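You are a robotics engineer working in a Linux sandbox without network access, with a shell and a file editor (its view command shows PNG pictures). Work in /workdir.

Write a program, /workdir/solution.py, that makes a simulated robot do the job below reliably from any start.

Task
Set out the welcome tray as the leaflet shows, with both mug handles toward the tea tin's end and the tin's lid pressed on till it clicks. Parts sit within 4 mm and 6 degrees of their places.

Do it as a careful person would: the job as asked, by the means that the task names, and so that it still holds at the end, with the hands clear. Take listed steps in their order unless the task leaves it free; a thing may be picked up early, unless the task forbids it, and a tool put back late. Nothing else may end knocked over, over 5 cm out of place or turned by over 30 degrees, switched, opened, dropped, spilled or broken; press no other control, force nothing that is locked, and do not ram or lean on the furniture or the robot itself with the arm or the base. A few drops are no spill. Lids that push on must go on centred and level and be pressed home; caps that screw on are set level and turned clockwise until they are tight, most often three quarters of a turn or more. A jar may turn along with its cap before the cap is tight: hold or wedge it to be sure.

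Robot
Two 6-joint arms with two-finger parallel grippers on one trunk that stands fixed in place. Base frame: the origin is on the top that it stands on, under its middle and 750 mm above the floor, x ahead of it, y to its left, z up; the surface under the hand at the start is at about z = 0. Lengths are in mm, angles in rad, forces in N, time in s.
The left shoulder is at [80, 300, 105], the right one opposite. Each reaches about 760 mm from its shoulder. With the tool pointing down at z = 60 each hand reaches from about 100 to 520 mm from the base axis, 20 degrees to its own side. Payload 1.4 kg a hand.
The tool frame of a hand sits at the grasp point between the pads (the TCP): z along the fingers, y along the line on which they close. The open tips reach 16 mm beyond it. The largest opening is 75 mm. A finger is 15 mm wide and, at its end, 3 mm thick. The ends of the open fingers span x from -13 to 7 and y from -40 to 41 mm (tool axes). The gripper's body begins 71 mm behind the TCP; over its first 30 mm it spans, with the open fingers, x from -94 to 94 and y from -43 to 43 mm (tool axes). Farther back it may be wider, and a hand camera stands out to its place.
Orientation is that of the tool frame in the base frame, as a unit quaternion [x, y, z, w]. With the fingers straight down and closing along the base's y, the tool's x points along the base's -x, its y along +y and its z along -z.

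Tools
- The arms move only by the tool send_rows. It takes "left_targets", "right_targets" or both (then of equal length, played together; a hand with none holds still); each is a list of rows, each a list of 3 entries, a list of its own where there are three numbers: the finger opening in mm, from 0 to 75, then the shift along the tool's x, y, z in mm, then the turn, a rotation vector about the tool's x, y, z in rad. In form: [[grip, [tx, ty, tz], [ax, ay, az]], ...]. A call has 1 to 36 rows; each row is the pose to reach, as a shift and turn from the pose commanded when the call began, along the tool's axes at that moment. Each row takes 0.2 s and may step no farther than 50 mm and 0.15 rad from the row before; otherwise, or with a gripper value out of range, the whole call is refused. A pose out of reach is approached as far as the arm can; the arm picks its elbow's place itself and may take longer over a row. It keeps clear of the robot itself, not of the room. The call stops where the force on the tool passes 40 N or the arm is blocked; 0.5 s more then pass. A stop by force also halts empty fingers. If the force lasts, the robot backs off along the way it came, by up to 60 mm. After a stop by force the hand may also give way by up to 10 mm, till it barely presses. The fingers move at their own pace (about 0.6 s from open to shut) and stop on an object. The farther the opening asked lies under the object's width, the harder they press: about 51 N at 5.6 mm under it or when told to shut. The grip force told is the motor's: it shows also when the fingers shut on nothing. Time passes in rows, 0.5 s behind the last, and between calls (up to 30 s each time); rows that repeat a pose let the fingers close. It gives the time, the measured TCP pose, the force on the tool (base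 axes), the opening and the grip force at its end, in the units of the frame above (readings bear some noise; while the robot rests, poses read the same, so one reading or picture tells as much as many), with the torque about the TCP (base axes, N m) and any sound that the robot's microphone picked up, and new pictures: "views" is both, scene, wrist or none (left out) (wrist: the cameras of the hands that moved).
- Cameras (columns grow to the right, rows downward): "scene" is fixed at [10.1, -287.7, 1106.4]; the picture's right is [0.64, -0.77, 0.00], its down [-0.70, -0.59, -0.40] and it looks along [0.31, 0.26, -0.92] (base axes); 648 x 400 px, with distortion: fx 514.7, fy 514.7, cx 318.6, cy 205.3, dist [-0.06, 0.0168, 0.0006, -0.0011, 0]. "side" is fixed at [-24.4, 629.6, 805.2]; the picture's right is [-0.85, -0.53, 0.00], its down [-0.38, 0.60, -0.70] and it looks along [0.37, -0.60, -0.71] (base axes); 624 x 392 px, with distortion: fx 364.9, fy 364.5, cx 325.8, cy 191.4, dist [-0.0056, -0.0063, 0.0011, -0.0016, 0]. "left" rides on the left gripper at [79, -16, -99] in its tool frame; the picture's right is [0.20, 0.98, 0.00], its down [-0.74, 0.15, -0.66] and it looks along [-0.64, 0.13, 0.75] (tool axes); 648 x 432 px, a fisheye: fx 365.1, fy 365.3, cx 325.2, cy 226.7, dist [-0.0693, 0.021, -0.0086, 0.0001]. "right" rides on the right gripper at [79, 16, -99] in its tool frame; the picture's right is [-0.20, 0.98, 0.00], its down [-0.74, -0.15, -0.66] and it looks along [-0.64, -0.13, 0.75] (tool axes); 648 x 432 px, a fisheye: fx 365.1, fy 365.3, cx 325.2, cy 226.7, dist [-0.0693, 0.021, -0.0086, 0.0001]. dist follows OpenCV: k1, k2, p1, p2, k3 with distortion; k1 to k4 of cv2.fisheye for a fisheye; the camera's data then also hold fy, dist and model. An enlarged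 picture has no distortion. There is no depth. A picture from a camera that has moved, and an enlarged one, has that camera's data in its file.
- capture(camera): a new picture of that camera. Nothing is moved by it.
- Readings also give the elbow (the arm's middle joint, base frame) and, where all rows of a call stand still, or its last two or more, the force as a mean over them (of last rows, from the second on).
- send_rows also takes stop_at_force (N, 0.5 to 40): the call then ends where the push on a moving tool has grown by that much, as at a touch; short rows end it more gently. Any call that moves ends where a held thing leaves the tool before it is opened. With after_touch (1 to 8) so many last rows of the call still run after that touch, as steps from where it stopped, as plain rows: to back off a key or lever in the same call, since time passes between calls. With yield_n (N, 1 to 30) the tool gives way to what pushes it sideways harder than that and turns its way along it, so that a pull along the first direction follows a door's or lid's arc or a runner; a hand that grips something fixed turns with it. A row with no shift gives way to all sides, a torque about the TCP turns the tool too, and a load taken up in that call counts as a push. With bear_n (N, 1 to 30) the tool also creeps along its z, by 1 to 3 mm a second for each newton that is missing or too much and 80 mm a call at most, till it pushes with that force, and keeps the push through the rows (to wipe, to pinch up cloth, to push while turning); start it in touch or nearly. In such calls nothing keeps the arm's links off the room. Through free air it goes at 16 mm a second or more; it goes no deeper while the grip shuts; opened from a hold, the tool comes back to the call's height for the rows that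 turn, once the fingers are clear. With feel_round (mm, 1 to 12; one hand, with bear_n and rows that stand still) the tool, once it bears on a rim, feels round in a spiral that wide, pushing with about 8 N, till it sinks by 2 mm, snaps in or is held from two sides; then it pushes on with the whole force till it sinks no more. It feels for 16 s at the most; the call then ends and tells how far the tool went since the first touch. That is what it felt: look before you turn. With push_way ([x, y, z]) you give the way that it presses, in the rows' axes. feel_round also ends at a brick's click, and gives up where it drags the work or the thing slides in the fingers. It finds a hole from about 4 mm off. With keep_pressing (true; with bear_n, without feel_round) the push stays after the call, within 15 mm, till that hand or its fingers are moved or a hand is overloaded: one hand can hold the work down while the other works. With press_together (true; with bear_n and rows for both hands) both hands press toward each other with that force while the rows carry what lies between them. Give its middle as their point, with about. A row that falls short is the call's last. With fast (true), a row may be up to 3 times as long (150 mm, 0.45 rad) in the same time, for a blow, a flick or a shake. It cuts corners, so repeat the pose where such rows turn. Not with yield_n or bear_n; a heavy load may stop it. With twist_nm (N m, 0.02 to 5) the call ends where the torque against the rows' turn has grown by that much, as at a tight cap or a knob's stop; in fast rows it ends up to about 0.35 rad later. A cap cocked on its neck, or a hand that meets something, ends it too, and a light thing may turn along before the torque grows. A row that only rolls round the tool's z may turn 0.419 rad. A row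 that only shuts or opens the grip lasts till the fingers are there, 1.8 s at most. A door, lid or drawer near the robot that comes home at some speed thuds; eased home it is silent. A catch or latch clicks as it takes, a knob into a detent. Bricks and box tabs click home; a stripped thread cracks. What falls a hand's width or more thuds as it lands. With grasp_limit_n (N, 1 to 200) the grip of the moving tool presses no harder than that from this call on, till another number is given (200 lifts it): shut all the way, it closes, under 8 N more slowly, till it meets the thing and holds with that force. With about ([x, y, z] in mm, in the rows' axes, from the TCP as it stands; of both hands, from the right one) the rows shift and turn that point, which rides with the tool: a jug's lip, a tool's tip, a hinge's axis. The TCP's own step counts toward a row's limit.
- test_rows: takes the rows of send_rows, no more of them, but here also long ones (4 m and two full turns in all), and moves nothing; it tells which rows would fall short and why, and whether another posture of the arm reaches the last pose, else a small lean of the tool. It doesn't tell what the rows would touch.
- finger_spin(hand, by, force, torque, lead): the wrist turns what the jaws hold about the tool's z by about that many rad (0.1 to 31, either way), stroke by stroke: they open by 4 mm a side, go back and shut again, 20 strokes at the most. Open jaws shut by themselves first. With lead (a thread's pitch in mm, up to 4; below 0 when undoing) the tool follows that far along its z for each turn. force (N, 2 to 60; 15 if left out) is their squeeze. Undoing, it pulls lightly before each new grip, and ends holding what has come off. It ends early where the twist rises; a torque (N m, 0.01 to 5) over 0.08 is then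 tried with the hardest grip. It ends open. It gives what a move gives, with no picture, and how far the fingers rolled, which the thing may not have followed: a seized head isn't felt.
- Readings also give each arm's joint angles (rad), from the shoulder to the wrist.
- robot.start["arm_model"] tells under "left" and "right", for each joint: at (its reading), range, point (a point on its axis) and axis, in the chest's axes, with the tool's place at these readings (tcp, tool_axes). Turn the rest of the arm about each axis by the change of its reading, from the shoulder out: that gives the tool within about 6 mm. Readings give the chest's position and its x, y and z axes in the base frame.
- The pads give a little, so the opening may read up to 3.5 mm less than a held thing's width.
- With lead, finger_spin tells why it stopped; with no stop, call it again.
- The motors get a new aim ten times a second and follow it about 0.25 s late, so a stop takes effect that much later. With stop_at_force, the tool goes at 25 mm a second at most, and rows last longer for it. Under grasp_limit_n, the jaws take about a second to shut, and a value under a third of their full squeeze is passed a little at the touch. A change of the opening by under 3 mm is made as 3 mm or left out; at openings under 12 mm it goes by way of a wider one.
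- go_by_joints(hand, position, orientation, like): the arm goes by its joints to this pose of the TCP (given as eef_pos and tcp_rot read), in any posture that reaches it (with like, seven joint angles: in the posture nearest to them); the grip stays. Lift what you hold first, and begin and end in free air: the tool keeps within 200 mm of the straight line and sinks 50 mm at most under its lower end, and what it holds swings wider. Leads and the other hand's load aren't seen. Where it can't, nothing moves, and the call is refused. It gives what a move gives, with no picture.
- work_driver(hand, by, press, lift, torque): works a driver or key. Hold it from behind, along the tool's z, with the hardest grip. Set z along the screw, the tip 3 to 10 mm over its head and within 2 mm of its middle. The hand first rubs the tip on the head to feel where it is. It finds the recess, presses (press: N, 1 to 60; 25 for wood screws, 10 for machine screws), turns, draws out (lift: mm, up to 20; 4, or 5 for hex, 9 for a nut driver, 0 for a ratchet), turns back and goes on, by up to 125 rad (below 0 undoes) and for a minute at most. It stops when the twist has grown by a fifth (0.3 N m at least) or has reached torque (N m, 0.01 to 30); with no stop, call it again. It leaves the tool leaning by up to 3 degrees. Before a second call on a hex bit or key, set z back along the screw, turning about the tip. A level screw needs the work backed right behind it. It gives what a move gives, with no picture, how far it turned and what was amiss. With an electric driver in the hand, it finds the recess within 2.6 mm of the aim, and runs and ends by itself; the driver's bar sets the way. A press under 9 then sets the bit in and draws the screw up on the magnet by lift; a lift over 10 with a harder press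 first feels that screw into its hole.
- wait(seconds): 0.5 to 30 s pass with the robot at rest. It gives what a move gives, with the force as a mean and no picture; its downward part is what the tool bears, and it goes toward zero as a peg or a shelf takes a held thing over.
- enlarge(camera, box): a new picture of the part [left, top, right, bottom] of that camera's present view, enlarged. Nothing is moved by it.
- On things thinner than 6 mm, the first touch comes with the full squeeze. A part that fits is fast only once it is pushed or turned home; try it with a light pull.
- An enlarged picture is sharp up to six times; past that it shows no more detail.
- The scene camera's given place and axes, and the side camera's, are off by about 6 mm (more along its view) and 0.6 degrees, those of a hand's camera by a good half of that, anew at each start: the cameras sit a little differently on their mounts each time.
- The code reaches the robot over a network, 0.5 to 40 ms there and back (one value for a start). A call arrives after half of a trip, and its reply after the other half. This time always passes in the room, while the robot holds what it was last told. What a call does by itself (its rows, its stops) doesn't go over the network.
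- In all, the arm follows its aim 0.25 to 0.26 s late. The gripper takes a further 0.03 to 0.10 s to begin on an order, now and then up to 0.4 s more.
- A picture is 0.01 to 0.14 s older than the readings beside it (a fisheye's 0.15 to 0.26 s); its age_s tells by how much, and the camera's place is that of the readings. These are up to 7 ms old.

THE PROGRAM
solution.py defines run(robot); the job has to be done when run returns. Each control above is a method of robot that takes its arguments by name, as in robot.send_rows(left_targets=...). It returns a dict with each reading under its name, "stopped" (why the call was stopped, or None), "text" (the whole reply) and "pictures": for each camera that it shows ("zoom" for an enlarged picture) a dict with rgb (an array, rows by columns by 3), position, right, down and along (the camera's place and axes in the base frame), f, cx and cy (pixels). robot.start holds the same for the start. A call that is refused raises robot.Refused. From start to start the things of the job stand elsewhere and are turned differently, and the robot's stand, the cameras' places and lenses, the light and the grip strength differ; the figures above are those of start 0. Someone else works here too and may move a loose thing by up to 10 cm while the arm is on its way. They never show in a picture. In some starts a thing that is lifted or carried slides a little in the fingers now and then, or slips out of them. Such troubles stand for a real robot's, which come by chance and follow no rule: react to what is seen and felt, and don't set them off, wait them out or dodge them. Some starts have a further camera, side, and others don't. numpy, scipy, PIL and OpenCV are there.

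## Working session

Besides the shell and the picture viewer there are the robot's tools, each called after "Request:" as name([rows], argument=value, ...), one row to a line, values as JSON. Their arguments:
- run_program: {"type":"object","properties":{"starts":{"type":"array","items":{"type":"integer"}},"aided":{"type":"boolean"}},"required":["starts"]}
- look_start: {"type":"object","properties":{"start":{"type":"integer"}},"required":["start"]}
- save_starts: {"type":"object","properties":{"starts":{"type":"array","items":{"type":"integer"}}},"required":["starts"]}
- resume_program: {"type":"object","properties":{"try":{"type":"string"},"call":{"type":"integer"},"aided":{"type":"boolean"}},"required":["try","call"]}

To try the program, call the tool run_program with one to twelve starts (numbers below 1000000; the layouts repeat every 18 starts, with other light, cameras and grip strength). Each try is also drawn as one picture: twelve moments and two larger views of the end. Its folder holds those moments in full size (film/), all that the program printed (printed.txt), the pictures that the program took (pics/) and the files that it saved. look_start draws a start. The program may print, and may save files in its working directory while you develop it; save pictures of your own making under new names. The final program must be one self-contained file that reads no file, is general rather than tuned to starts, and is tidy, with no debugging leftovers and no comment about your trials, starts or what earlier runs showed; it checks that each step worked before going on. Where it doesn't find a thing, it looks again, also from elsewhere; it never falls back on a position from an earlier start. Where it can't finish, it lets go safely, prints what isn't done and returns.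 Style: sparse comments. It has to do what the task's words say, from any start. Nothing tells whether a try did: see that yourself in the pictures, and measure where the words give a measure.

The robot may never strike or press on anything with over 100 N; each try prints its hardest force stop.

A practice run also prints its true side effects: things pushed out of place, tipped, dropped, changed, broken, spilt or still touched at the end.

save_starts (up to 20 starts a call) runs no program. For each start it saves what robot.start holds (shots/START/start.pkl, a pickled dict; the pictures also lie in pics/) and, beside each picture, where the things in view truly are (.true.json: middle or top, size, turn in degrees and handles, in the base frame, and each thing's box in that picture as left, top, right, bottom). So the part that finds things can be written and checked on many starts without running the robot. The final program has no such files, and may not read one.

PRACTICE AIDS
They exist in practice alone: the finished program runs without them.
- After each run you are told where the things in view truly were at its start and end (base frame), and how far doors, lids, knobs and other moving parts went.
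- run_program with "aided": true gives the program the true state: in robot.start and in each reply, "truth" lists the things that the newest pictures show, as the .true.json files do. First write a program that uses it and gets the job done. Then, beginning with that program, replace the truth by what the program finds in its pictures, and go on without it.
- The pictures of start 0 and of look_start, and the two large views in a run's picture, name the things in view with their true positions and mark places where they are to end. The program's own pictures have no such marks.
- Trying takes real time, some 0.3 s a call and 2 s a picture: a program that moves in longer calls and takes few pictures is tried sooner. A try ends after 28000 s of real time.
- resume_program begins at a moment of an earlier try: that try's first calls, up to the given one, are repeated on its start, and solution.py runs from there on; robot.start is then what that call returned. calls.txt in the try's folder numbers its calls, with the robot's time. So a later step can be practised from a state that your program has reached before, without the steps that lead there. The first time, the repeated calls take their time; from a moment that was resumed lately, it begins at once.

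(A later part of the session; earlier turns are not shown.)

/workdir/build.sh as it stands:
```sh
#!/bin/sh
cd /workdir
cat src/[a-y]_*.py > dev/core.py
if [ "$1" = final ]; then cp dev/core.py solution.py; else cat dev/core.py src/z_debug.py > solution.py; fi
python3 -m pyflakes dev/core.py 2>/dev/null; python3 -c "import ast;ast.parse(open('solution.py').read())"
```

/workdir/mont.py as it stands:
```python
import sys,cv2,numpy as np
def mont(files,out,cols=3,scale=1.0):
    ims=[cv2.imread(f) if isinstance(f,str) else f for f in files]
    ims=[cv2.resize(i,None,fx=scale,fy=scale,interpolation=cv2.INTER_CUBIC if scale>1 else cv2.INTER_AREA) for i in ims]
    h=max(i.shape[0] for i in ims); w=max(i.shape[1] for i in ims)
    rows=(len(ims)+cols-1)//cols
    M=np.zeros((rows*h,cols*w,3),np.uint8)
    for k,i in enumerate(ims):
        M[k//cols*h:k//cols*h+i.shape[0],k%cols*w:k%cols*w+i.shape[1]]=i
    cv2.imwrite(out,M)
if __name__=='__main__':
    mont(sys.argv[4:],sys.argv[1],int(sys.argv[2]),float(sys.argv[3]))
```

```bash
cd /workdir && cat src/e_cell.py src/g_job.py src/z_debug.py
```

```text
# ---------------------------------------------------------------- moving and looking

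TABLE = (90, -600, 600, 600)
MAST = Shape(solids=[drum(50, 0, 700, 50, 0)], lines=outline(1, 1, 0))
FAR = 60.0
MARGIN = 20.0


def between(a, b, side, mm, rad):
    """Joint readings from a to b, in steps of at most so many mm and rad at the tool."""
    T = links(side, np.linspace(a, b, 6))[6]
    d = unscrew(inverse(T[:-1]) @ T[1:])
    count = max(norm(d[:, :3], axis=1).max() * 5 / mm, norm(d[:, 3:], axis=1).max() * 5 / rad, np.abs(b - a).max() / rad)
    return np.linspace(a, b, int(count) + 2)[1:]


class Cell:
    """The robot and what it knows of the table."""

    def __init__(self, robot):
        self.robot, self.kalman = robot, Filter()
        self.arms = [Arm(name, self.kalman, robot.start) for name in ('left', 'right')]
        self.scene = Thing(self.kalman, 'scene')
        self.scene.put(picture_pose(robot.start['pictures']['scene']), doubt(5, 0.5))
        self.scene_lens = Lens(robot.start['pictures']['scene'])
        self.things, self.heard = [], ''
        self.floor = 185

    def new(self, kind):
        self.things.append(Thing(self.kalman, kind, SHAPES[kind]))
        return self.things[-1]

    def known(self):
        return [t for t in self.things if t.known]

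    def other(self, arm):
        return self.arms[arm is self.arms[0]]

    # -- moving

    def hear(self, reply):
        for arm in self.arms:
            arm.read(reply)
        self.heard += str(reply.get('sound', ''))
        return reply

    def drive(self, arm, path, force=None, **options):
        """Moves through the joint readings in path, while the force that the tool exerts goes over to force."""
        path = np.vstack([path, path[-1]])
        forces = np.linspace(arm.force, arm.force if force is None else force, len(path))
        forces = np.vstack([forces[1:], forces[-1]])
        arm.freeze()
        before = arm.q
        for k in range(0, len(path), 36):
            rows = arm.rows(path[k:k + 36], forces[k:k + 36])
            reply = self.hear(self.robot.send_rows(**{arm.name + '_targets': rows}, **options))
            if reply['stopped']:
                arm.aim, arm.target = arm.q + arm.aim - arm.target, arm.q
                break
        arm.moved(np.abs(arm.q - before).max())
        if reply['stopped']:
            raise Trouble(f'the {arm.name} arm was stopped: {reply["stopped"]}')

    def glide(self, arm, goal, step=10, **options):
        """A straight move of the tool to a pose."""
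        start = arm.frames(arm.target)[6]
        d = unscrew(inverse(start) @ goal)
        count = int(max(norm(d[:3]) / step, norm(d[3:]) / 0.05)) + 1
        path = arm.solve(start @ screw(np.linspace(0, d, count + 1)[1:]))
        if leeway(path).min() < min(0, leeway(arm.target)) - 0.02:
            raise Trouble(f'out of the {arm.name} arm\'s reach')
        self.drive(arm, path, **options)

    def settle(self, arm, goal, within=0.8):
        """Takes out what friction and load leave between the readings and a pose in free air."""
        for _ in range(6):
            d = unscrew(inverse(goal) @ arm.pose())
            if arm.held is not None:
                d[:3] += np.cross(d[3:], arm.held.anchor[:3, 3])
            if norm(d[:3]) < within and norm(d[3:]) < 0.6 * DEG:
                return
            arm.lead = np.clip(arm.lead + 0.7 * (arm.target - arm.q), -0.08, 0.08)
            self.glide(arm, goal)

    def set_grip(self, arm, opening, **options):
        arm.grip = opening
        self.drive(arm, np.tile(arm.target, (3, 1)), **options)

    def bulk(self, arm, q, opening=None, carried=None):
        points, radii = arm.bulk(q, arm.width if opening is None else opening)
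        if carried is None and arm.held is not None:
            carried = arm.frames(q)[6] @ inverse(arm.pose()) @ arm.held.pose(), arm.held.shape
        if carried is not None:
            skin = apply(carried[0], carried[1].skin)
            skin = np.broadcast_to(skin, points.shape[:-2] + skin.shape[-2:])
            points, radii = np.concatenate([points, skin], -2), np.r_[radii, np.zeros(skin.shape[-2])]
        return points, radii

    def gaps(self, arm, bulk, skip=(), others=None):
        """For each posture the distances to the floor, the mast, the other arm and every thing."""
        points, radii = bulk
        columns = [(points[:, 4:, 2] - radii[4:]).min(1) - self.floor, (MAST.distance(points) - radii).min(1)]
        centres, sizes = self.bulk(self.other(arm), self.other(arm).q) if others is None else others
        keep = np.unique(centres // 22, axis=0, return_index=True)[1] if len(centres) else []
        columns.append(np.full(len(points), FAR))
        for size in np.unique(sizes[keep]):
            d = cKDTree(centres[keep][sizes[keep] == size]).query(points, distance_upper_bound=170)[0]
            columns[-1] = np.minimum(columns[-1], (d - radii).min(1) - size - 20)
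        for thing in self.known():
            if thing not in skip and not thing.rides_on(arm):
                local = apply(inverse(thing.pose()), points)
                near = (np.abs(local - thing.shape.middle) < thing.shape.size / 2 + FAR + 45).all(-1)
                d = np.full(near.shape, FAR)
                d[near] = thing.shape.distance(local[near]) - np.broadcast_to(radii, near.shape)[near]
                columns.append(d.min(1))
        return np.minimum(np.stack(columns, 1), FAR)

    def route(self, arm, goal):
        """Joint readings, by way of two more at most, that lead to goal with room all round."""
        ends = np.array([arm.target, goal])
        opening = max(arm.width, arm.grip)
        end_gaps, end_spots = self.gaps(arm, self.bulk(arm, ends, opening)), arm.frames(ends)[6][:, :3, 3]
        tilt = None if arm.held is None else inverse(arm.pose()) @ arm.held.pose()

        def clear(q, margin):
            T = arm.frames(q)[6]
            away = norm(T[:, None, :3, 3] - end_spots, axis=-1)[..., None]
            need = np.minimum(margin, (end_gaps - 2 + 0.25 * np.maximum(away - 15, 0)).min(1))
            good = (self.gaps(arm, self.bulk(arm, q, opening)) > need).all(1) & (leeway(q) > min(0.03, *leeway(ends)) - 1e-6)
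            return good if tilt is None else good & (lean(T @ tilt) < lean(arm.frames(ends)[6] @ tilt).max() + 0.45)

        def link(a, b, margin):
            path = between(a, b, arm.side, 14, 0.08)
            return clear(path[::4], margin).all() and clear(path, margin).all()

        for margin in (MARGIN, MARGIN / 2):
            if link(*ends, margin):
                return [goal]
            share = np.clip(rng.uniform(-0.3, 1.3, (900, 1)), 0, 1)
            T = arm.frames(ends[0] + share * (ends[1] - ends[0]))[6]
            size = rng.uniform(0.1, 1, (900, 1))
            vias = arm.solve(shift(*((rng.normal(size=(900, 3)) * [80, 80, 50] + [-20, 0, 90]) * size).T)
                             @ T @ screw(rng.normal(size=(900, 6)) * size * [0, 0, 0, 0.25, 0.3, 0.3]))
            vias = vias[leeway(vias) > 0.05]
            vias = vias[clear(vias, margin + 5)] if len(vias) else vias
            spots = arm.frames(vias)[6][:, :3, 3]
            detour = sum(norm(spots - s, axis=1) + 100 * norm(vias - e, axis=1) for s, e in zip(end_spots, ends))
            reached = [], []
            for via in vias[np.argsort(detour)][np.unique(np.geomspace(1, max(len(vias), 1), 110).astype(int) - 1)[:len(vias)]]:
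                sides = [link(end, via, margin) for end in ends]
                if all(sides):
                    return [via, goal]
                for k in np.nonzero(sides)[0]:
                    reached[k].append(via)
                    for partner in reached[1 - k][:4]:
                        if link(via, partner, margin):
                            return [partner, via, goal] if k else [via, partner, goal]
        raise Trouble(f'no free way for the {arm.name} arm')

    def travel(self, arm, goal):
        mm, rad = (30, 0.11) if arm.held is None else (20, 0.08)
        path, last = [], arm.target
        for q in self.route(arm, goal):
            leg = between(last, q, arm.side, mm, rad)
            path += [last + (leg[0] - last) * 0.3, *leg[:-1], q - (leg[0] - last) * 0.3, q]
            last = q
        self.drive(arm, np.array(path))

    # -- looking

    def view(self, picture, camera):
        return View(picture, camera, {arm: (arm.q, arm.width) for arm in self.arms})

    def look(self, *arms):
        self.hear(self.robot.wait(seconds=0.5))
        views = []
        for arm in arms:
            views.append(self.view(self.robot.capture(camera=arm.name)['pictures'][arm.name], arm.camera))
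            arm.views.append(views[-1])
        return views

    def overlook(self, area):
        """An enlarged picture of an area from the scene camera."""
        corners = apply(inverse(self.scene.pose()), box((*area[:2], 0), (*area[2:], 100)))
        pixels = np.clip(self.scene_lens.project(corners), 0, self.scene_lens.size)
        low, high = pixels.min(0).astype(int), pixels.max(0).astype(int)
        if (high - low).min() < 30:
            return []
        return [self.view(self.robot.enlarge(camera='scene', box=[*low.tolist(), *high.tolist()])['pictures']['zoom'], self.scene)]

    def track(self, thing, views, least=0.36):
        """Updates a thing's pose. True if it was seen, False if it is not there, None if it is out of sight."""
        fit = Fit(thing, views, self.known())
        if fit.quality > least:
            fit.commit()
            return True
        return False if fit.support > 30 else None

    def viewpoint(self, arm, targets, distance, elevation, unlike=(), others=None, blocker=None):
        """Joint readings from which the hand's camera sees the target points, if possible from a new side."""
        n, centre = 10000, targets.mean(0)
        azimuth, height = rng.uniform(-np.pi, np.pi, n), rng.uniform(*elevation, n) * DEG
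        C = shift(*centre) @ turn(Z, azimuth) @ turn(Y, np.pi / 2 + height) @ shift(z=-rng.uniform(*distance, n)) \
            @ turn(Z, np.pi / 2 + rng.normal(0, 0.6, n)) @ turn(X, -rng.uniform(0.1, 0.35, n)) @ turn(Y, rng.normal(0, 0.2, n))
        mount = inverse(arm.pose()) @ arm.camera.pose()
        Q = np.vstack([arm.target, arm.solve(C @ inverse(mount))])
        Q = Q[(leeway(Q) > 0.08) & (np.abs(Q[:, 4]) < 0.8) & (np.abs(Q[:, 5]) < 1.6)][:500]
        if not len(Q):
            return []
        points, radii = self.bulk(arm, Q, 75)
        Q = Q[(self.gaps(arm, (points, radii), others=others).min(1) > MARGIN + 8)
              & ((np.abs(points[..., :2]) + radii[:, None]).max(1) < [540, 600]).all(1)]
        C = arm.frames(Q)[6] @ mount
        away = norm(C[:, :3, 3] - centre, axis=1)
        inside = arm.lens.shows(arm.lens.project(apply(inverse(C), targets)), 12)
        cost = 0.25 * np.abs(Q - arm.target).max(1) + np.abs(Q[:, 4:]) @ [0.4, 0.15] + away / 400 + np.maximum(distance[0] - away, 0) / 30 \
            + np.maximum(np.sin(elevation[0] * DEG) - (C[:, 2, 3] - centre[2]) / away, 0) * 10
        for eye in unlike:
            cost += 1.5 * np.maximum(unit(C[:, :3, 3] - centre) @ unit(eye - centre) - 0.6, 0) / 0.4
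        best = []
        for k in np.argsort(cost - 4 * inside.mean(1))[:40]:
            eye = C[k, :3, 3]
            seen = inside[k] & ~arm.hides(targets, eye, Q[k], arm.width)
            seen &= ~self.other(arm).hides(targets, eye, *(blocker or (self.other(arm).q, self.other(arm).width)))
            for thing in self.known():
                back = inverse(thing.pose())
                if thing.shape.round and thing.shape.distance(apply(back, centre)) > 10:
                    seen &= ~thing.shape.hides(apply(back, targets), apply(back, eye))
            best.append((cost[k] - 4 * seen.mean(), k))
        return [Q[k] for _, k in sorted(best)[:4]]

    def go_and_see(self, arm, *where, **how):
        for q in self.viewpoint(arm, *where, **how):
            if np.abs(q - arm.target).max() < 1e-6:
                return True
            try:
                self.travel(arm, q)
                return True
            except Trouble as trouble:
                print(trouble)
        return False

    def find(self, things, views, area, rests=None):
        """Looks for these things of one kind in the views and takes the best fits."""
        shape = things[0].shape
        for thing in things:
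            thing.known = False
        taken = [t for t in self.known() if t.shape.round == shape.round]
        rated, probe = [], things[0]
        for pose in search(shape, views, area, rests or shape.rests, taken):
            pose = self.with_handle(probe, pose, views) if shape.tube is not None else pose
            probe.put(pose, self.first_doubt(probe, pose))
            fit = Fit(probe, views, self.known())
            if fit.quality > 0.3:
                fitted = pose @ screw(fit.error.reshape(-1, 6).mean(0))
                rated.append((fit.quality * min(rate(shape, fitted[None], views)[0] / 0.55, 1), pose, fitted))
        probe.known = False
        for thing in things:
            for score, pose, fitted in sorted(rated, key=lambda r: -r[0]):
                peers = [t for t in self.known() if t.shape.round == shape.round]
                core = apply(fitted, shape.middle + (shape.skin - shape.middle) * 0.7)
                core = np.vstack([core, (core + core.mean(0)) / 2])
                if score > 0.4 and all(t.shape.distance(apply(inverse(t.pose()), core)).min() > 1 for t in peers):
                    thing.put(pose, self.first_doubt(thing, pose))
                    thing.known = bool(self.track(thing, views))
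                    if thing.known:
                        self.rest(thing)
                        break
        return all(t.known for t in things)

    @staticmethod
    def first_doubt(thing, pose):
        if thing.shape.round:
            return doubt(4, min(250 / thing.shape.reach, 8))
        return np.array([8, 8, 0.3, 0.001, 0.001, 0.04]) if lean(pose) < 0.1 else doubt(10, 3)

    def with_handle(self, thing, pose, views):
        """The pose turned about its axis to where the handle shows."""
        poses, scores = pose @ turn(Z, np.arange(40) * 9 * DEG), []
        for T in poses:
            thing.put(T, doubt(0, 0))
            scores.append(0)
            for view in views:
                s = Sight(view, thing, ())
                part = s.rows[:, 0] > 36
                if part.any():
                    scores[-1] += s.weights[part] @ (s.match(2)[1][part] - 0.3)
        return poses[np.argmax(scores)]

    def rest(self, thing):
        """A thing that stands about level on the table, a board or the tray does so exactly."""
        T = thing.pose()
        level = min((0, BOARD_TOP, TRAY_FLOOR), key=lambda z: abs(T[2, 3] - z))
        if thing.shape.round and lean(T) < 5 * DEG and abs(T[2, 3] - level) < 4:
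            self.kalman.update(lambda x: thing.pose(x)[..., [0, 1, 2], [2, 2, 3]] - [0, 0, level], np.diag([1e-5, 1e-5, 1]))


# ---------------------------------------------------------------- the job

def patch(x0, y0, x1, y1, z=20):
    return grid(np.linspace(x0, x1, 5), np.linspace(y0, y1, 5), [z])


class Job(Planner):
    def __init__(self, robot):
        super().__init__(robot)
        self.tray, self.leaflet = self.new('tray'), self.new('leaflet')
        self.boards = [self.new('board'), self.new('board')]
        counts = {'bottle': 2, 'tin': 1, 'tin lid': 1, 'infuser lid': 2, 'mug': 2, 'infuser': 2}
        self.parts = {kind: [self.new(kind) for _ in range(n)] for kind, n in counts.items()}
        self.done = {}

    def rise(self, arm):
        """Straight up, leaning back as far as the height takes."""
        start, path = links(arm.side, arm.target)[6], []
        azimuth = turn(Z, arm.target[0])
        for up in np.linspace(0, max(240 - start[2, 3], 1), 9)[1:]:
            tips = azimuth @ turn(Y, -np.linspace(up / 250, 1, 30)) @ inverse(azimuth)
            q = joints(arm.side, shift(*start[:3, 3] + [0, 0, up]) @ tips @ frame(start[:3, :3], [0, 0, 0]))
            if (leeway(q) > 0.05).any():
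                path.append(q[(leeway(q) > 0.05).argmax()])
        stops = [arm.target] + path
        self.drive(arm, np.vstack([between(a, b, arm.side, 25, 0.1) for a, b in zip(stops, stops[1:])]))

    def park(self, arm):
        self.travel(arm, joints(arm.side, shift(250, 330 * arm.side, 260) @ turn(Y, -0.6) @ DOWN))

    def survey(self):
        for arm in self.arms:
            self.rise(arm)
        for arm in self.arms:
            self.park(arm)
        views = self.overlook((150, -320, 720, 320))
        self.find([self.tray], views, (180, -260, 470, 260))
        for arm in self.arms:
            eyes = []
            for _ in range(4):
                self.go_and_see(arm, apply(self.tray.pose(), patch(-178, -98, 178, 98)), (260, 420), (40, 85), eyes)
                view, = self.look(arm)
                self.track(arm.jaws, [view])
                self.track(self.tray, [view])
                eyes.append(view.pose()[:3, 3])
                views.append(view)
            self.park(arm)
        for arm in self.arms:
            eyes = []
            for _ in range(3):
                self.go_and_see(arm, patch(200, 170 * arm.side, 490, 510 * arm.side), (300, 450), (45, 85), eyes)
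                view, = self.look(arm)
                self.track(self.tray, [view])
                eyes.append(view.pose()[:3, 3])
                views.append(view)
            self.park(arm)
        views += self.overlook((150, 100, 550, 580)) + self.overlook((150, -600, 550, -100))
        return views

    def steps(self):
        """The leaflet's steps: which kind of part goes to which places."""
        def rings(kind):
            places = [Place(self.tray, shift(x, y, TRAY_FLOOR), 11) for x, y in RINGS[kind]]
            source = np.mean([t.middle() for t in self.parts[kind]], 0)
            return kind, sorted(places, key=lambda p: -norm(p.pose()[:3, 3] - source))

        def onto(kind, host, height, depth):
            return kind, [Place(t, shift(z=height), depth) for t in self.done if t.kind == host]

        yield rings('bottle')
        yield rings('tin')
        yield onto('tin lid', 'tin', 57, 13)
        yield rings('mug')
        yield onto('infuser', 'mug', 30, 55)
        yield onto('infuser lid', 'infuser', 62.7, 7)

    def choose(self, kind, place):
        """Of the loose parts of a kind, the nearest upright one."""
        loose = [t for t in self.parts[kind] if t not in self.done]
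        return min(loose, key=lambda t: norm(t.middle() - place.pose()[:3, 3]) + 200 * lean(t.pose()))


def run(robot):
    Job(robot).survey()


import pickle as _pk, time as _tm, traceback as _tb
np.set_printoptions(precision=1, suppress=True, linewidth=200)
_run = run
LOG = []


class _Rec:
    def __init__(s, r):
        s._r, s.start, s.Refused = r, r.start, r.Refused

    def __getattr__(s, name):
        def call(**k):
            out = getattr(s._r, name)(**k)
            LOG.append((name, k, out))
            return out
        return call


def run(robot):
    t0 = _tm.process_time()
    try:
        _run(_Rec(robot))
    except Exception:
        print(_tb.format_exc())
    print('cpu', round(_tm.process_time() - t0), 'calls', len(LOG))
    _pk.dump((robot.start, LOG), open('log.pkl', 'wb'))
```

```bash
cd /workdir && cat src/f_plan.py dev/rp.py dev/t11.py dev/t12.py dev/t10.py
```

```text
# ---------------------------------------------------------------- grips and plans

class Grip:
    """A way to hold a round part: the tool's pose in the part's frame, before any turn about its axis."""

    def __init__(self, kind, width, tip, depth, tilt, play=9, cost=0.0):
        t = tilt * DEG
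        drop = max(x * np.sin(t) for x in (7.6, -3)) + (16 - depth) * np.cos(t)
        self.pose = shift(z=tip + drop) @ turn(Y, -t) @ DOWN @ shift(z=-depth)
        self.width, self.opening = width, min(width + 2 * play, 75)
        self.cost = cost + abs(tilt - 15) / 30 + (9 - play) / 3
        steps = np.arange(20, 120, 4.0)
        tips = apply(self.pose @ shift(z=-steps), grid((-3, 7.6), [0], [16]))
        self.back = steps[(SHAPES[kind].distance(tips).min(1) > 16).argmax()]


GRIPS = {
    'bottle': [Grip('bottle', 27, 146, 6, t, 12) for t in range(5, 70, 10)]
    + [Grip('bottle', 54, 72, 5, t, play, 2) for t in (50, 60, 70, 80) for play in (9, 5)],
    'tin': [Grip('tin', 52, 36, 4, t) for t in range(-15, 70, 10)],
    'tin lid': [Grip('tin lid', 55, 2.5, 10, t) for t in range(-15, 50, 10)],
    'mug': [Grip('mug', 68, 55, 4, t) for t in range(-25, 60, 10)],
    'infuser': [Grip('infuser', 54, 60, 11, t) for t in range(-15, 60, 10)],
    'infuser lid': [Grip('infuser lid', 17, 15.5, 8, t, 12) for t in range(-15, 60, 10)],
}
WEIGHTS = {'bottle': 3.0, 'tin': 0.8, 'tin lid': 0.1, 'mug': 2.0, 'infuser': 0.5, 'infuser lid': 0.2}     # N
SPINS = turn(Z, np.arange(24) * 15 * DEG)
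NOBODY = np.zeros((0, 3)), np.zeros(0)


class Place:
    """Where a part is to stand: a pose in the frame of its host, and how deep it goes in there."""

    def __init__(self, host, seat, depth):
        self.host, self.seat, self.depth = host, seat, depth

    def pose(self):
        return self.seat if self.host is None else self.host.pose() @ self.seat

    def miss(self, thing):
        """How far a thing is off sideways, upward, in lean and about its axis."""
        T = inverse(self.pose()) @ thing.pose()
        return norm(apply(T, thing.shape.middle * [0, 0, 1])[:2]), T[2, 3], lean(T), 0 if thing.shape.symmetric else abs(heading(T))


def hosts(thing):
    return [] if not isinstance(thing, Thing) else [thing] + hosts(thing.parent)


class Planner(Cell):
    def costs(self, arm, thing, pose, tools, lift, opening, back, skip=()):
        """What speaks against holding the thing at this pose with each of these tool poses."""
        stages = np.stack([tools, tools @ shift(z=-back), shift(z=lift) @ tools])
        Q = arm.solve(stages)
        room = leeway(Q).min(0)
        cost, fine = np.full(len(tools), np.inf), np.nonzero(room > 0.06)[0]
        if len(fine):
            gaps = self.gaps(arm, arm.bulk(Q[:, fine].reshape(-1, 6), opening), (thing,), NOBODY)
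            gaps[:, 0] += self.floor
            gaps = gaps.reshape(3, len(fine), -1).min(0)
            if thing.shape.tube is not None:
                hand = apply(inverse(pose), arm.bulk(Q[0, fine], opening)[0][:, -2 * len(FINGER_SKIN):])
                gaps = np.c_[gaps, norm(hand[:, :, None] - HANDLE, axis=-1).min((1, 2)) - 9]
            cost[fine] = np.where(gaps.min(1) > 0.5, (np.maximum(14 - gaps, 0) ** 2).sum(1) / 25, np.inf) \
                + np.maximum(0.25 - room[fine], 0) ** 2 * 60 + np.abs(Q[0, fine, 4:]) @ [0.8, 0.4]
        return cost

    def table(self, arm, thing, pose, depth):
        """The costs of all grips and spins."""
        if thing.shape.symmetric:
            pose = pose @ turn(Z, np.arctan2(pose[2, 1], pose[2, 0]))
        grips = GRIPS[thing.kind]
        tools = np.array([pose @ SPINS @ g.pose for g in grips])
        cost = np.array([self.costs(arm, thing, pose, T, depth + 18, g.opening, g.back) for g, T in zip(grips, tools)])
        if lean(pose) > 40 * DEG:
            cost[[g.pose[2, 3] > 140 for g in grips]] = np.inf
            cost += 40 * np.maximum(np.abs(tools[..., 2, 1]) - 0.1, 0)
        return cost, tools

    def best(self, thing, first, second):
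        """The cheapest way to carry a thing between two tables of costs: cost, arm, grip and the two tool poses."""
        plans = []
        for arm in self.arms:
            (a, pick), (b, drop) = first[arm], second[arm]
            for k, grip in enumerate(GRIPS[thing.kind]):
                i, j = (a[k].argmin(), b[k].argmin()) if thing.shape.symmetric else [(a[k] + b[k]).argmin()] * 2
                plans.append((a[k, i] + b[k, j] + grip.cost, arm, grip, pick[k, i], drop[k, j]))
        return min(plans, key=lambda plan: plan[0])

    def free_places(self, thing, near):
        """Level spots with room round them, the nearest first."""
        spots = grid(np.arange(160, 461, 20), np.arange(-440, 441, 20), [0])
        good = MAST.distance(spots + [0, 0, 50]) > 70
        radius = thing.shape.size[0] / 2
        for other in self.known():
            local = apply(inverse(other.pose()), spots + [0, 0, 5])
            inside = (other.shape.size[:2] / 2 - np.abs(local[:, :2])).min(1)
            if other.kind == 'board':
                good &= np.abs(inside) > radius + 8
                spots[inside > 0, 2] = BOARD_TOP
            elif not other.rides_on(thing):
                gap = other.shape.distance(apply(inverse(other.pose()), spots + [0, 0, 12]))
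                good &= gap > radius + (15 if other.kind == 'tray' else 38)
        spots = spots[good]
        chosen = []
        for spot in spots[np.argsort(norm(spots[:, :2] - near[:2], axis=1))]:
            if all(norm(spot - c) > 45 for c in chosen):
                chosen.append(spot)
        return [Place(None, shift(*spot), 0) for spot in chosen]

    def plan(self, thing, place):
        """Arm, grip, tool poses and the place of the next carry; where no one grip does it, a place on the way."""
        def tables(pose, depth):
            return {arm: self.table(arm, thing, pose, depth) for arm in self.arms}

        seated = place.miss(thing)[0] < 12
        first, last = tables(thing.pose(), place.depth if seated else 8), tables(place.pose(), place.depth)
        plans = [(*self.best(thing, first, last), place)]
        if plans[0][0] > 14:
            stops = self.free_places(thing, (thing.middle() + place.pose()[:3, 3]) / 2)[:10]
            if not thing.shape.symmetric:
                stops = [Place(s.host, s.seat @ T, s.depth) for s in [place] + stops[:2] for T in SPINS[::2]]
            for stop in stops:
                middle = tables(stop.pose(), max(stop.depth, 8))
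                cost, *rest = self.best(thing, first, middle)
                plans.append((cost + self.best(thing, middle, last)[0] + 6, *rest, stop))
        cost, *plan = min(plans, key=lambda plan: plan[0])
        print('plan', thing.kind, round(cost, 1), plan[0].name, 'direct' if plan[-1] is place else plan[-1].pose()[:3, 3], plan[0].solve(plan[2]) / DEG, plan[0].solve(plan[3]) / DEG, GRIPS[thing.kind].index(plan[1]))
        if not np.isfinite(cost):
            raise Trouble(f'no grip reaches the {thing.kind} and its place')
        return plan


from t10 import *
import glob
def truth(s):
    T={}
    for f in glob.glob(f'shots/{s%18}/pics/*.true.json')+glob.glob(f'shots/{s%18+18}/pics/*.true.json'):
        for t in json.load(open(f))['things']:
            if 'centre' in t: T[t['name'],tuple(t['centre'])]=t
    return list(T.values())
NAME={'tray':'welcome tray','leaflet':'tray leaflet','bottle':'mineral water bottle','tin':'tea tin','tin lid':'tin lid','mug':'infuser mug','infuser':'tea infuser','infuser lid':'infuser lid','board':'board'}
def err(t,T):
    c=apply(t.pose(),np.array([15,0,42.5])) if t.kind=='mug' else t.middle()
    L=[x for x in T if x['name'].endswith(NAME[t.kind])]
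    if not L: return np.zeros(3),0
    x=min(L,key=lambda x:norm(c-x['centre']))
    return c-x['centre'],((heading(t.pose())/DEG-x['yaw']+180)%360-180 if t.kind in('mug','tray') else lean(t.pose())/DEG-x['tilt'])
def survey(run,verbose=False,stop=None):
    start,log=pickle.load(open(f'runs/{run}/log.pkl','rb'));r=R();r.start=start;j=Job(r);V=[]
    for name,k,out in log:
        if name in('send_rows','wait'):
            q=[a.q for a in j.arms]
            for a in j.arms:
                if a.name+'_targets' in k: a.freeze()
            j.hear(out)
            for a,q0 in zip(j.arms,q):
                if a.name+'_targets' in k: a.moved(np.abs(a.q-q0).max())
        elif name=='enlarge':
            V.append(j.view(out['pictures']['zoom'],j.scene))
            if len(V)==1: j.find([j.tray],V,(180,-260,470,260))
        elif name=='capture':
            a=j.arms[k['camera']=='right'];v=j.view(out['pictures'][a.name],a.camera);a.views.append(v);V.append(v)
            j.track(a.jaws,[v]);t0=time.time();f=Fit(j.tray,[v],j.known());p0=v.pose()
            if f.quality>.36: f.commit()
            if verbose: print(a.name,round(f.quality,2),round(f.support),(unscrew(inverse(p0)@v.pose())*[1,1,1,57,57,57]),f.sights and round(f.error@f.stiffness@f.error,1),round(time.time()-t0,2))
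        if stop and len(V)>=stop: break
    return j,V
if __name__=='__main__':
    run=sys.argv[1];j,V=survey(run,True);T=truth(int(run.split('start')[1]))
    for a in j.arms: print(j.kalman.x[a.offsets]/DEG,j.kalman.x[a.give]/DEG,j.kalman.x[a.stand],j.kalman.x[a.camera.span][:3])
    t0=time.time();j.find([j.leaflet],V,(450,-260,700,260));print(time.time()-t0)
    j.find(j.boards,V,(200,-520,480,520));print(time.time()-t0)
    for k,p in j.parts.items(): j.find(p,V,TABLE,None if k=='bottle' else [UPRIGHT]);print(k,time.time()-t0)
    for t in j.things:
        if t.known: f=Fit(t,V,j.known());print(t.kind,*err(t,T),round(f.quality,2),round(f.support),rate(t.shape,t.pose()[None],V).round(2)*100)
        else: print(t.kind,'MISSING')
    mont([cv2.resize(draw(v,j.known()),(648,432)) for v in V[8:]],'v/a.png',3,1)
from rp import *
def world(s):
    r=R();r.start=pickle.load(open(f'shots/{s}/start.pkl','rb'));j=Job(r);j.floor=25;T=truth(s);used=[]
    for t in j.things:
        for x in T:
            if x['name'].endswith(NAME[t.kind]) and not any(norm(np.subtract(x['centre'],u))<3 for u in used):
                c=np.array(x['centre']);used.append(c);Rm=turn(Z,x['yaw']*DEG);mid=t.shape.middle*[0,0,1]
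                if t.kind=='mug': mid=np.array([15,0,42.5])
                if t.kind=='tray': mid=np.array([0,0,11])
                if t.kind=='leaflet': Rm=turn(Z,(x['yaw']+90)*DEG)@turn(Y,-59*DEG);c=c-[22,0,0]
                elif x['tilt']>60: Rm=turn(Z,(90 if x['tilt']>85 else -90)*DEG)@turn(Y,x['tilt']*DEG)
                elif x['tilt']: Rm=turn(Z,-90*DEG)@turn(Y,x['tilt']*DEG)
                t.put(shift(*c)@Rm@shift(*-mid),doubt(0,0));break
    return j
if __name__=='__main__':
  for s in map(int,sys.argv[1:]):
    j=world(s);print('==',s,[t.kind for t in j.things if not t.known])
    for kind,places in j.steps():
        for p in places:
            t=j.choose(kind,p);t0=time.time()
            try: j.plan(t,p)
            except Trouble as e: print(e)
            t.put(p.pose(),doubt(0,0),p.host);j.done[t]=p
from t11 import *
for s in (1,8,3):
    j=world(s);t=[b for b in j.parts['bottle'] if lean(b.pose())>1][0];arm=j.arms[1];pose=t.pose();pose=pose@turn(Z,np.arctan2(pose[2,1],pose[2,0]))
    names=['floor','mast','arm']+[x.kind for x in j.known() if x is not t]
    print(s,t.middle(),'gap to leaflet',j.leaflet.shape.distance(apply(inverse(j.leaflet.pose())@pose,t.shape.skin)).min())
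    for tilt in (55,70):
      for depth in (5,10):
        g=Grip('bottle',54,72,depth,tilt,4)
        for sp in (0,10,20,30):
            T=pose@turn(Z,(180+sp)*DEG)@g.pose
            if T[2,2]>0: T=pose@turn(Z,sp*DEG)@g.pose
            if T[0,2]<-0.1: T=pose@turn(Z,-2*sp*DEG)@inverse(pose)@T
            Q=arm.solve(np.array([T,T@shift(z=-g.back)]));G=j.gaps(arm,arm.bulk(Q,g.opening),(t,),NOBODY);G[:,0]+=25;G=G.min(0)
            print(tilt,depth,sp,T[:3,2],Q[0]/DEG,leeway(Q).round(2)*100,{n:int(x) for n,x in zip(names,G) if x<12})
import core,pickle,json,time,sys
from core import *
sys.path.insert(0,'.');from mont import mont
np.set_printoptions(precision=1,suppress=True,linewidth=200)
class R: pass
def draw(v,things,scale=1):
    im=cv2.resize((v.rgb[...,::-1]*255).astype(np.uint8),None,fx=scale,fy=scale,interpolation=cv2.INTER_CUBIC)
    for t in things:
        s=Sight(v,t,things)
        if not len(s.rows): continue
        for u,g in zip(s.pixels,s.match(1)[1]): cv2.circle(im,tuple(np.round(((u+.5)*scale-.5)*16).astype(int)),8,(0,255,0) if g>.3 else (255,0,255),-1,cv2.LINE_AA,4)
    return im
if __name__=='__main__':
  ims=[]
  for s in range(0,36):
    r=R();r.start=pickle.load(open(f'shots/{s}/start.pkl','rb'));j=Job(r);t0=time.time()
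    v=j.view(r.start['pictures']['scene'],j.scene)
    T={t['name']:t for t in json.load(open(f'shots/{s}/pics/000_scene.true.json'))['things']}
    a=j.find([j.tray],[v],(180,-260,470,260));t1=time.time();b=j.find([j.leaflet],[v],(450,-260,700,260));t2=time.time()
    L=T.get('tray leaflet')
    q=[round(Fit(x,[v],j.known()).quality,2) for x in (j.tray,j.leaflet)]
    jq=[round(Fit(a_.jaws,[j.view(r.start['pictures'][a_.name],a_.camera)],[]).quality,2) for a_ in j.arms]
    print(s,a,j.tray.middle()-T['welcome tray']['centre'],round(heading(j.tray.pose())/DEG-T['welcome tray']['yaw'],1),b,L and j.leaflet.middle()-L['centre'],round(lean(j.leaflet.pose())/DEG),q,jq,round(t1-t0,1),round(t2-t1,1))
    ims.append(draw(v,j.known()))
  mont(ims[:9],'v/a.png',3,1)
```

View /workdir/start0/pics/000_scene.png

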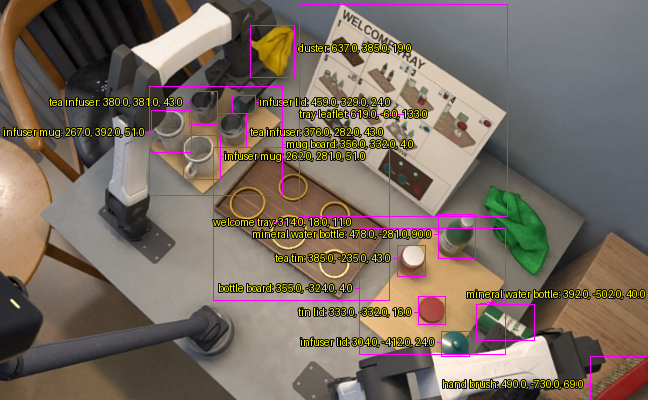

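```bash
cd /workdir && ls runs runs/008_start8 runs/008_start8/film | head -60; cat runs/008_start8/calls.txt | head -20; python3 - <<'E'
import pickle
s,L=pickle.load(open('runs/008_start8/log.pkl','rb'))
print(s.keys())
for n,k,o in L[:8]:
    print(n,list(o.keys()));
print(L[0][2]['text'])
print(L[1][2]['text'])
E
cat shots/0/pics/000_scene.true.json | head -c 3000
```

```text
runs:
002_start17
004_start6
005_start24
005_start6
006_start6
007_start6
008_start8

runs/008_start8:
calls.txt
film
film.png
log.pkl
pics
printed.txt
solution.py

runs/008_start8/film:
00_0s.png
01_7s.png
02_21s.png
03_31s.png
04_39s.png
05_45s.png
06_61s.png
07_66s.png
08_78s.png
09_85s.png
10_103s.png
11_103s.png
1 2.4 s send_rows
2 4.7 s send_rows
3 7.0 s send_rows
4 9.3 s send_rows
5 9.3 s enlarge
6 14.0 s send_rows
7 15.0 s wait
8 15.0 s capture
9 21.4 s send_rows
10 22.4 s wait
11 22.4 s capture
12 24.6 s send_rows
13 25.6 s wait
14 25.6 s capture
15 31.0 s send_rows
16 32.0 s wait
17 32.0 s capture
18 35.6 s send_rows
19 38.8 s send_rows
20 39.8 s wait
dict_keys(['stopped', 'text', 'time_s', 'left_eef_pos', 'left_tcp_rot', 'left_contact_force', 'left_wrist_torque', 'left_width', 'left_grip_force', 'left_joint angles', 'left_elbow', 'right_eef_pos', 'right_tcp_rot', 'right_contact_force', 'right_wrist_torque', 'right_width', 'right_grip_force', 'right_joint angles', 'right_elbow', 'chest position', 'chest axes', 'pictures', 'arm_model'])
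send_rows ['stopped', 'text', 'time_s', 'left_eef_pos', 'left_tcp_rot', 'left_contact_force', 'left_wrist_torque', 'left_width', 'left_grip_force', 'left_joint angles', 'left_elbow', 'right_eef_pos', 'right_tcp_rot', 'right_contact_force', 'right_wrist_torque', 'right_width', 'right_grip_force', 'right_joint angles', 'right_elbow', "left joints allow a turn about the tool's z of", 'chest position', 'chest axes', 'pictures']
send_rows ['stopped', 'text', 'time_s', 'left_eef_pos', 'left_tcp_rot', 'left_contact_force', 'left_wrist_torque', 'left_width', 'left_grip_force', 'left_joint angles', 'left_elbow', 'right_eef_pos', 'right_tcp_rot', 'right_contact_force', 'right_wrist_torque', 'right_width', 'right_grip_force', 'right_joint angles', 'right_elbow', "right joints allow a turn about the tool's z of", 'chest position', 'chest axes', 'pictures']
send_rows ['stopped', 'text', 'time_s', 'left_eef_pos', 'left_tcp_rot', 'left_contact_force', 'left_wrist_torque', 'left_width', 'left_grip_force', 'left_joint angles', 'left_elbow', 'right_eef_pos', 'right_tcp_rot', 'right_contact_force', 'right_wrist_torque', 'right_width', 'right_grip_force', 'right_joint angles', 'right_elbow', "left joints allow a turn about the tool's z of", 'chest position', 'chest axes', 'pictures']
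send_rows ['stopped', 'text', 'time_s', 'left_eef_pos', 'left_tcp_rot', 'left_contact_force', 'left_wrist_torque', 'left_width', 'left_grip_force', 'left_joint angles', 'left_elbow', 'right_eef_pos', 'right_tcp_rot', 'right_contact_force', 'right_wrist_torque', 'right_width', 'right_grip_force', 'right_joint angles', 'right_elbow', "right joints allow a turn about the tool's z of", 'chest position', 'chest axes', 'pictures']
enlarge ['stopped', 'text', '1.80 times; it has an f, cx and cy of its own', 'pictures']
send_rows ['stopped', 'text', 'time_s', 'left_eef_pos', 'left_tcp_rot', 'left_contact_force', 'left_wrist_torque', 'left_width', 'left_grip_force', 'left_joint angles', 'left_elbow', 'right_eef_pos', 'right_tcp_rot', 'right_contact_force', 'right_wrist_torque', 'right_width', 'right_grip_force', 'right_joint angles', 'right_elbow', "left joints allow a turn about the tool's z of", 'chest position', 'chest axes', 'pictures']
wait ['stopped', 'text', 'time_s', 'left_eef_pos', 'left_tcp_rot', 'left_contact_force', 'left_mean force', 'left_wrist_torque', 'left_width', 'left_grip_force', 'left_joint angles', 'left_elbow', 'right_eef_pos', 'right_tcp_rot', 'right_contact_force', 'right_mean force', 'right_wrist_torque', 'right_width', 'right_grip_force', 'right_joint angles', 'right_elbow', 'chest position', 'chest axes', 'pictures']
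capture ['stopped', 'text', 'taken', 'pictures']
time_s: 2.4
left_eef_pos: [396.3, 296.3, 239.1]
left_tcp_rot: [0.001, 0.973, -0.002, 0.233]
left_contact_force: [-0.1, 0.0, -2.2]
left_wrist_torque: [-0.02, 0.0, 0.03]
left_width: 75.0
left_grip_force: 0.0
left_joint angles: [0.01, 0.066, 0.0, 1.316, 1.29, 1.571, 0.007]
left_elbow: [98.0, 300.1, 368.1]
right_eef_pos: [397.4, -296.2, 122.7]
right_tcp_rot: [-0.001, 1.0, 0.003, -0.011]
right_contact_force: [-0.2, 1.1, 0.3]
right_wrist_torque: [0.01, 0.02, -0.02]
right_width: 75.0
right_grip_force: 0.0
right_joint angles: [0.007, 0.45, 0.0, 1.283, 1.429, 1.566, 0.007]
right_elbow: [194.9, -299.0, 342.9]
left joints allow a turn about the tool's z of: [2.094, -2.094]
chest position: [0.1, 0.1, 105.0]
chest axes: [[1.0, 0.0, 0.0], [0.0, 1.0, 0.0], [0.0, 0.0, 1.0]]
time_s: 4.7
left_eef_pos: [396.4, 296.4, 239.2]
left_tcp_rot: [0.001, 0.973, -0.002, 0.233]
left_contact_force: [0.2, 0.4, -0.9]
left_wrist_torque: [-0.01, -0.02, -0.02]
left_width: 75.0
left_grip_force: 0.1
left_joint angles: [0.01, 0.066, 0.0, 1.316, 1.29, 1.571, 0.007]
left_elbow: [97.1, 300.2, 368.0]
right_eef_pos: [397.3, -296.8, 239.0]
right_tcp_rot: [-0.001, 0.976, 0.003, 0.22]
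right_contact_force: [0.4, -0.4, -0.2]
right_wrist_torque: [-0.02, 0.03, -0.01]
right_width: 75.0
right_grip_force: 0.0
right_joint angles: [0.007, 0.096, 0.0, 1.276, 1.325, 1.567, 0.005]
right_elbow: [105.0, -300.3, 367.9]
right joints allow a turn about the tool's z of: [2.094, -2.094]
chest position: [0.1, 0.1, 105.0]
chest axes: [[1.0, 0.0, 0.0], [0.0, 1.0, 0.0], [0.0, 0.0, 1.0]]
{"time_s": 0.0, "things": [{"name": "welcome tray", "centre": [314.0, 18.0, 11.0], "size": [356.0, 196.0, 22.0], "yaw": -87.0, "tilt": 0, "foot_top_z": [0.0, 22.0], "box": [213, 147, 389, 300]}, {"name": "infuser mug", "centre": [262.0, 281.0, 51.0], "size": [98.0, 68.0, 85.0], "yaw": -167.0, "tilt": 0, "foot_top_z": [8.0, 93.0], "handles": [[220.0, 272.0, 63.0]], "box": [183, 135, 220, 179]}, {"name": "tea infuser", "centre": [376.0, 282.0, 43.0], "size": [66.0, 64.0, 69.0], "yaw": 88.0, "tilt": 0, "foot_top_z": [8.0, 77.0], "box": [217, 113, 246, 147]}, {"name": "infuser lid", "centre": [304.0, -412.0, 24.0], "size": [58.0, 58.0, 31.0], "yaw": 7.0, "tilt": 0, "foot_top_z": [8.0, 39.0], "box": [441, 331, 469, 356]}, {"name": "mineral water bottle", "centre": [478.0, -281.0, 90.0], "size": [54.0, 54.0, 164.0], "yaw": -142.0, "tilt": 0, "foot_top_z": [8.0, 172.0], "box": [438, 214, 475, 258]}, {"name": "infuser mug", "centre": [267.0, 392.0, 51.0], "size": [98.0, 68.0, 85.0], "yaw": 148.0, "tilt": 0, "foot_top_z": [8.0, 93.0], "handles": [[230.0, 415.0, 63.0]], "box": [151, 110, 191, 152]}, {"name": "tea infuser", "centre": [380.0, 381.0, 43.0], "size": [66.0, 64.0, 69.0], "yaw": 88.0, "tilt": 0, "foot_top_z": [8.0, 77.0], "box": [189, 91, 217, 124]}, {"name": "infuser lid", "centre": [459.0, 329.0, 24.0], "size": [58.0, 58.0, 31.0], "yaw": 88.0, "tilt": 0, "foot_top_z": [8.0, 39.0], "box": [232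, 95, 255, 113]}, {"name": "mineral water bottle", "centre": [392.0, -502.0, 40.0], "size": [54.0, 54.0, 164.0], "yaw": 170.0, "tilt": 80, "foot_top_z": [-12.0, 92.0], "box": [476, 304, 534, 340]}, {"name": "tea tin", "centre": [385.0, -235.0, 43.0], "size": [52.0, 52.0, 70.0], "yaw": 44.0, "tilt": 0, "foot_top_z": [8.0, 78.0], "box": [397, 245, 425, 276]}, {"name": "tin lid", "centre": [333.0, -332.0, 16.0], "size": [55.0, 55.0, 15.0], "yaw": -16.0, "tilt": 0, "foot_top_z": [8.0, 23.0], "box": [418, 296, 445, 324]}, {"name": "mug board", "centre": [356.0, 332.0, 4.0], "size": [200.0, 270.0, 8.0], "yaw": -92.0, "tilt": 0, "foot_top_z": [0.0, 8.0], "box": [149, 86, 282, 195]}, {"name": "bottle board", "centre": [355.0, -324.0, 4.0], "size": [200.0, 270.0, 8.0], "yaw": -90.0, "tilt": 0, "foot_top_z": [0.0, 8.0], "box": [359, 228, 505, 354]}, {"name": "duster", "centre": [637.0, 385.0, 19.0], "corners": [[559.0, 372.0, 35.0], [577.0, 316.0, 20.0], [723.0, 414.0, 9.0], [668.0, 484.0, 2.0]], "top_z": 55.0, "own_corners": [[595.0, 387.0, 2.0], [580.0, 319.0, 18.0], [577.0, 316.0, 20.0], [668.0, 484.0, 2.0]], "lies_open": 0.25, "box": [250, 25, 294, 77]}, {"name": "hand brush", "centre": [490.0, -730.0, 69.0], "size": [284.0, 36.0, 78.0], "yaw": 160.0, "tilt": 0, "foot_top_z": [30.0, 108.0], "handles": [[569.0, -759.0, 93.0]], "box": [590, 356, 656, 414]}, {"name": "tray leaflet", "centre": [619.0, -6.0, 133.0], "size": [420.0, 193.0, 265.0], "yaw": -92.0, "tilt": 0, "foot_top_z": [0.0, 265.0], "box": [299, 4, 507, 216]}]}
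```

```bash
cd /workdir && ./build.sh && python3 dev/t12.py; grep -rih "sound\|click\|thud" runs/*/printed.txt | head; python3 - <<'E'
import sys;sys.path.insert(0,'.')
from mont import mont
mont([f'shots/{s}/pics/000_scene.png' for s in (1,3,8,5)],'v/a.png',2,1)
E
```

```text
1 [ 472. -119.   26.] gap to leaflet 32.91183938468534
55 5 0 [ 0.  -0.6 -0.8] [ 37.6  78.9  13.8 110.5  27.  -46.7] [-39. -50.] {'floor': 10, 'tray': 0}
55 5 10 [ 0.1 -0.6 -0.8] [ 39.   78.3  13.8 105.2  32.4 -42.8] [-30. -43.] {'floor': 9, 'tray': -1}
55 5 20 [ 0.3 -0.6 -0.8] [ 40.5  62.2  46.5  83.   38.2 -39.1] [  9. -36.] {'floor': 5, 'tray': -1}
55 5 30 [ 0.4 -0.6 -0.7] [ 41.9  55.6  60.7  70.   44.5 -35.9] [31. -2.] {'floor': 1, 'tray': -4}
55 10 0 [ 0.  -0.6 -0.8] [ 37.6  78.5  13.8 110.9  27.  -46.7] [-40. -50.] {'tray': 4}
55 10 10 [ 0.1 -0.6 -0.8] [ 39.1  77.8  13.8 105.7  32.3 -42.7] [-31. -43.] {'tray': 0}
55 10 20 [ 0.3 -0.6 -0.8] [ 40.6  61.6  46.7  83.5  38.2 -39. ] [  8. -36.] {'floor': 9, 'tray': 0}
55 10 30 [ 0.4 -0.6 -0.7] [ 42.   55.   61.   70.4  44.4 -35.7] [31. -1.] {'floor': 4, 'tray': -2}
70 5 0 [ 0.  -0.3 -0.9] [ 34.4  68.3  25.9  97.4  16.4 -53.9] [-16. -38.] {'tray': 3}
70 5 10 [ 0.2 -0.3 -0.9] [ 36.1  53.6  54.3  76.4  21.9 -51.3] [ 20. -10.] {'floor': 9, 'tray': 3}
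70 5 20 [ 0.3 -0.3 -0.9] [ 37.9  45.6  70.3  61.3  27.9 -49.2] [46. 24.] {'floor': 4, 'tray': -1}
70 5 30 [ 0.5 -0.3 -0.8] [ 39.7  40.   82.8  47.3  34.3 -47.9] [71. 50.] {'floor': 0, 'tray': -1}
70 10 0 [ 0.  -0.3 -0.9] [ 34.4  69.3  22.8  99.5  16.4 -53.9] [-20. -38.] {'tray': 3}
70 10 10 [ 0.2 -0.3 -0.9] [ 36.1  53.3  53.9  77.2  21.9 -51.3] [ 19. -10.] {'tray': 4}
70 10 20 [ 0.3 -0.3 -0.9] [ 38.   45.   70.2  62.   27.9 -49.1] [45. 24.] {'floor': 9, 'tray': 1}
70 10 30 [ 0.5 -0.3 -0.8] [ 39.9  39.3  82.9  47.9  34.3 -47.7] [70. 50.] {'floor': 4, 'tray': -2}
8 [ 499. -147.   27.] gap to leaflet -3.730532045093966
55 5 0 [ 0.  -0.6 -0.8] [ 33.4  78.7  13.8 108.6  28.6 -51.1] [-36. -47.] {'floor': 11, 'tray': 4, 'leaflet': 1}
55 5 10 [ 0.1 -0.6 -0.8] [ 34.7  78.1  13.8 102.7  33.5 -47.8] [-26. -39.] {'floor': 10, 'leaflet': -5}
55 5 20 [ 0.3 -0.6 -0.8] [ 35.9  61.9  46.7  79.6  39.  -44.8] [ 15. -31.] {'floor': 6, 'tray': 7, 'leaflet': -4}
55 5 30 [ 0.4 -0.6 -0.7] [ 37.2  54.7  62.1  64.9  44.8 -42.4] [40.  9.] {'floor': 2, 'tray': 0, 'leaflet': -1}
55 10 0 [ 0.  -0.6 -0.8] [ 33.4  78.3  13.8 109.   28.6 -51.1] [-37. -47.] {'tray': 6, 'leaflet': 3}
55 10 10 [ 0.1 -0.6 -0.8] [ 34.7  77.7  13.8 103.1  33.5 -47.7] [-27. -39.] {'leaflet': -3}
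55 10 20 [ 0.3 -0.6 -0.8] [ 36.   61.3  46.9  80.   38.9 -44.7] [ 14. -31.] {'floor': 10, 'tray': 9, 'leaflet': -1}
55 10 30 [ 0.4 -0.6 -0.7] [ 37.4  54.1  62.4  65.3  44.8 -42.2] [40. 10.] {'floor': 5, 'tray': 0, 'leaflet': 2}
70 5 0 [ 0.  -0.3 -0.9] [ 30.   74.3  13.8 102.3  17.2 -58.4] [-25. -35.] {'leaflet': -7}
70 5 10 [ 0.2 -0.3 -0.9] [ 31.5  55.1  51.3  76.1  22.1 -56.2] [ 21. -11.] {'floor': 10, 'leaflet': -7}
70 5 20 [ 0.3 -0.3 -0.9] [ 33.1  46.2  69.   59.5  27.5 -54.6] [50. 28.] {'floor': 5, 'leaflet': -5}
70 5 30 [ 0.5 -0.3 -0.8] [ 34.7  40.1  82.6  44.1  33.3 -53.8] [77. 56.] {'floor': 1, 'leaflet': -1}
70 10 0 [ 0.  -0.3 -0.9] [ 30.   73.8  13.8 102.8  17.2 -58.4] [-26. -36.] {'leaflet': -4}
70 10 10 [ 0.2 -0.3 -0.9] [ 31.6  54.8  50.8  76.9  22.1 -56.2] [ 19. -10.] {'leaflet': -4}
70 10 20 [ 0.3 -0.3 -0.9] [ 33.2  45.6  69.   60.1  27.5 -54.5] [49. 28.] {'floor': 10, 'leaflet': -1}
70 10 30 [ 0.5 -0.3 -0.8] [ 34.9  39.4  82.8  44.7  33.3 -53.6] [75. 57.] {'floor': 5, 'leaflet': 2}
3 [ 456. -202.   27.] gap to leaflet -3.1115665442675002
55 5 0 [ 0.  -0.6 -0.8] [ 30.7  55.2  58.5  85.9  29.6 -54.1] [  4. -42.] {'leaflet': -18}
55 5 10 [ 0.1 -0.6 -0.8] [ 32.   48.2  71.3  73.3  34.2 -50.9] [26. -5.] {'floor': 11, 'leaflet': -9}
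55 5 20 [ 0.3 -0.6 -0.8] [ 33.4  42.8  82.   61.3  39.3 -48.1] [46. 17.] {'floor': 6, 'tray': 7, 'leaflet': -3}
55 5 30 [ 0.4 -0.6 -0.7] [ 34.8  38.5  91.3  49.4  44.8 -45.9] [67. 37.] {'floor': 2, 'tray': 0, 'leaflet': 0}
55 10 0 [ 0.  -0.6 -0.8] [ 30.7  55.   58.   86.6  29.6 -54.1] [  2. -39.] {'leaflet': -15}
55 10 10 [ 0.1 -0.6 -0.8] [ 32.   47.8  71.1  73.9  34.2 -50.9] [24. -5.] {'leaflet': -7}
55 10 20 [ 0.3 -0.6 -0.8] [ 33.5  42.2  82.   61.9  39.3 -48. ] [45. 18.] {'floor': 10, 'tray': 9, 'leaflet': 0}
55 10 30 [ 0.4 -0.6 -0.7] [ 34.9  37.9  91.5  50.   44.8 -45.7] [66. 38.] {'floor': 5, 'tray': 1, 'leaflet': 4}
70 5 0 [ 0.  -0.3 -0.9] [ 26.7  45.1  69.1  75.1  17.8 -61.9] [22. -4.] {'leaflet': -7}
70 5 10 [ 0.2 -0.3 -0.9] [ 28.2  37.3  82.7  61.1  22.2 -59.8] [47. 24.] {'floor': 10, 'leaflet': -5}
70 5 20 [ 0.3 -0.3 -0.9] [ 29.9  31.   94.6  47.4  27.2 -58.3] [71. 49.] {'floor': 5, 'leaflet': -3}
70 5 30 [ 0.5 -0.3 -0.8] [ 31.6  26.2 105.2  33.4  32.5 -57.4] [95. 73.] {'floor': 1, 'leaflet': 0}
70 10 0 [ 0.  -0.3 -0.9] [ 26.7  44.9  68.4  76.   17.8 -61.9] [21. -4.] {'leaflet': -4}
70 10 10 [ 0.2 -0.3 -0.9] [ 28.3  36.8  82.4  61.9  22.2 -59.7] [45. 24.] {'leaflet': -2}
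70 10 20 [ 0.3 -0.3 -0.9] [ 30.   30.4  94.5  48.2  27.2 -58.1] [69. 49.] {'floor': 10, 'leaflet': 0}
70 10 30 [ 0.5 -0.3 -0.8] [ 31.8  25.4 105.3  34.2  32.6 -57.2] [94. 73.] {'floor': 5, 'leaflet': 4}
```

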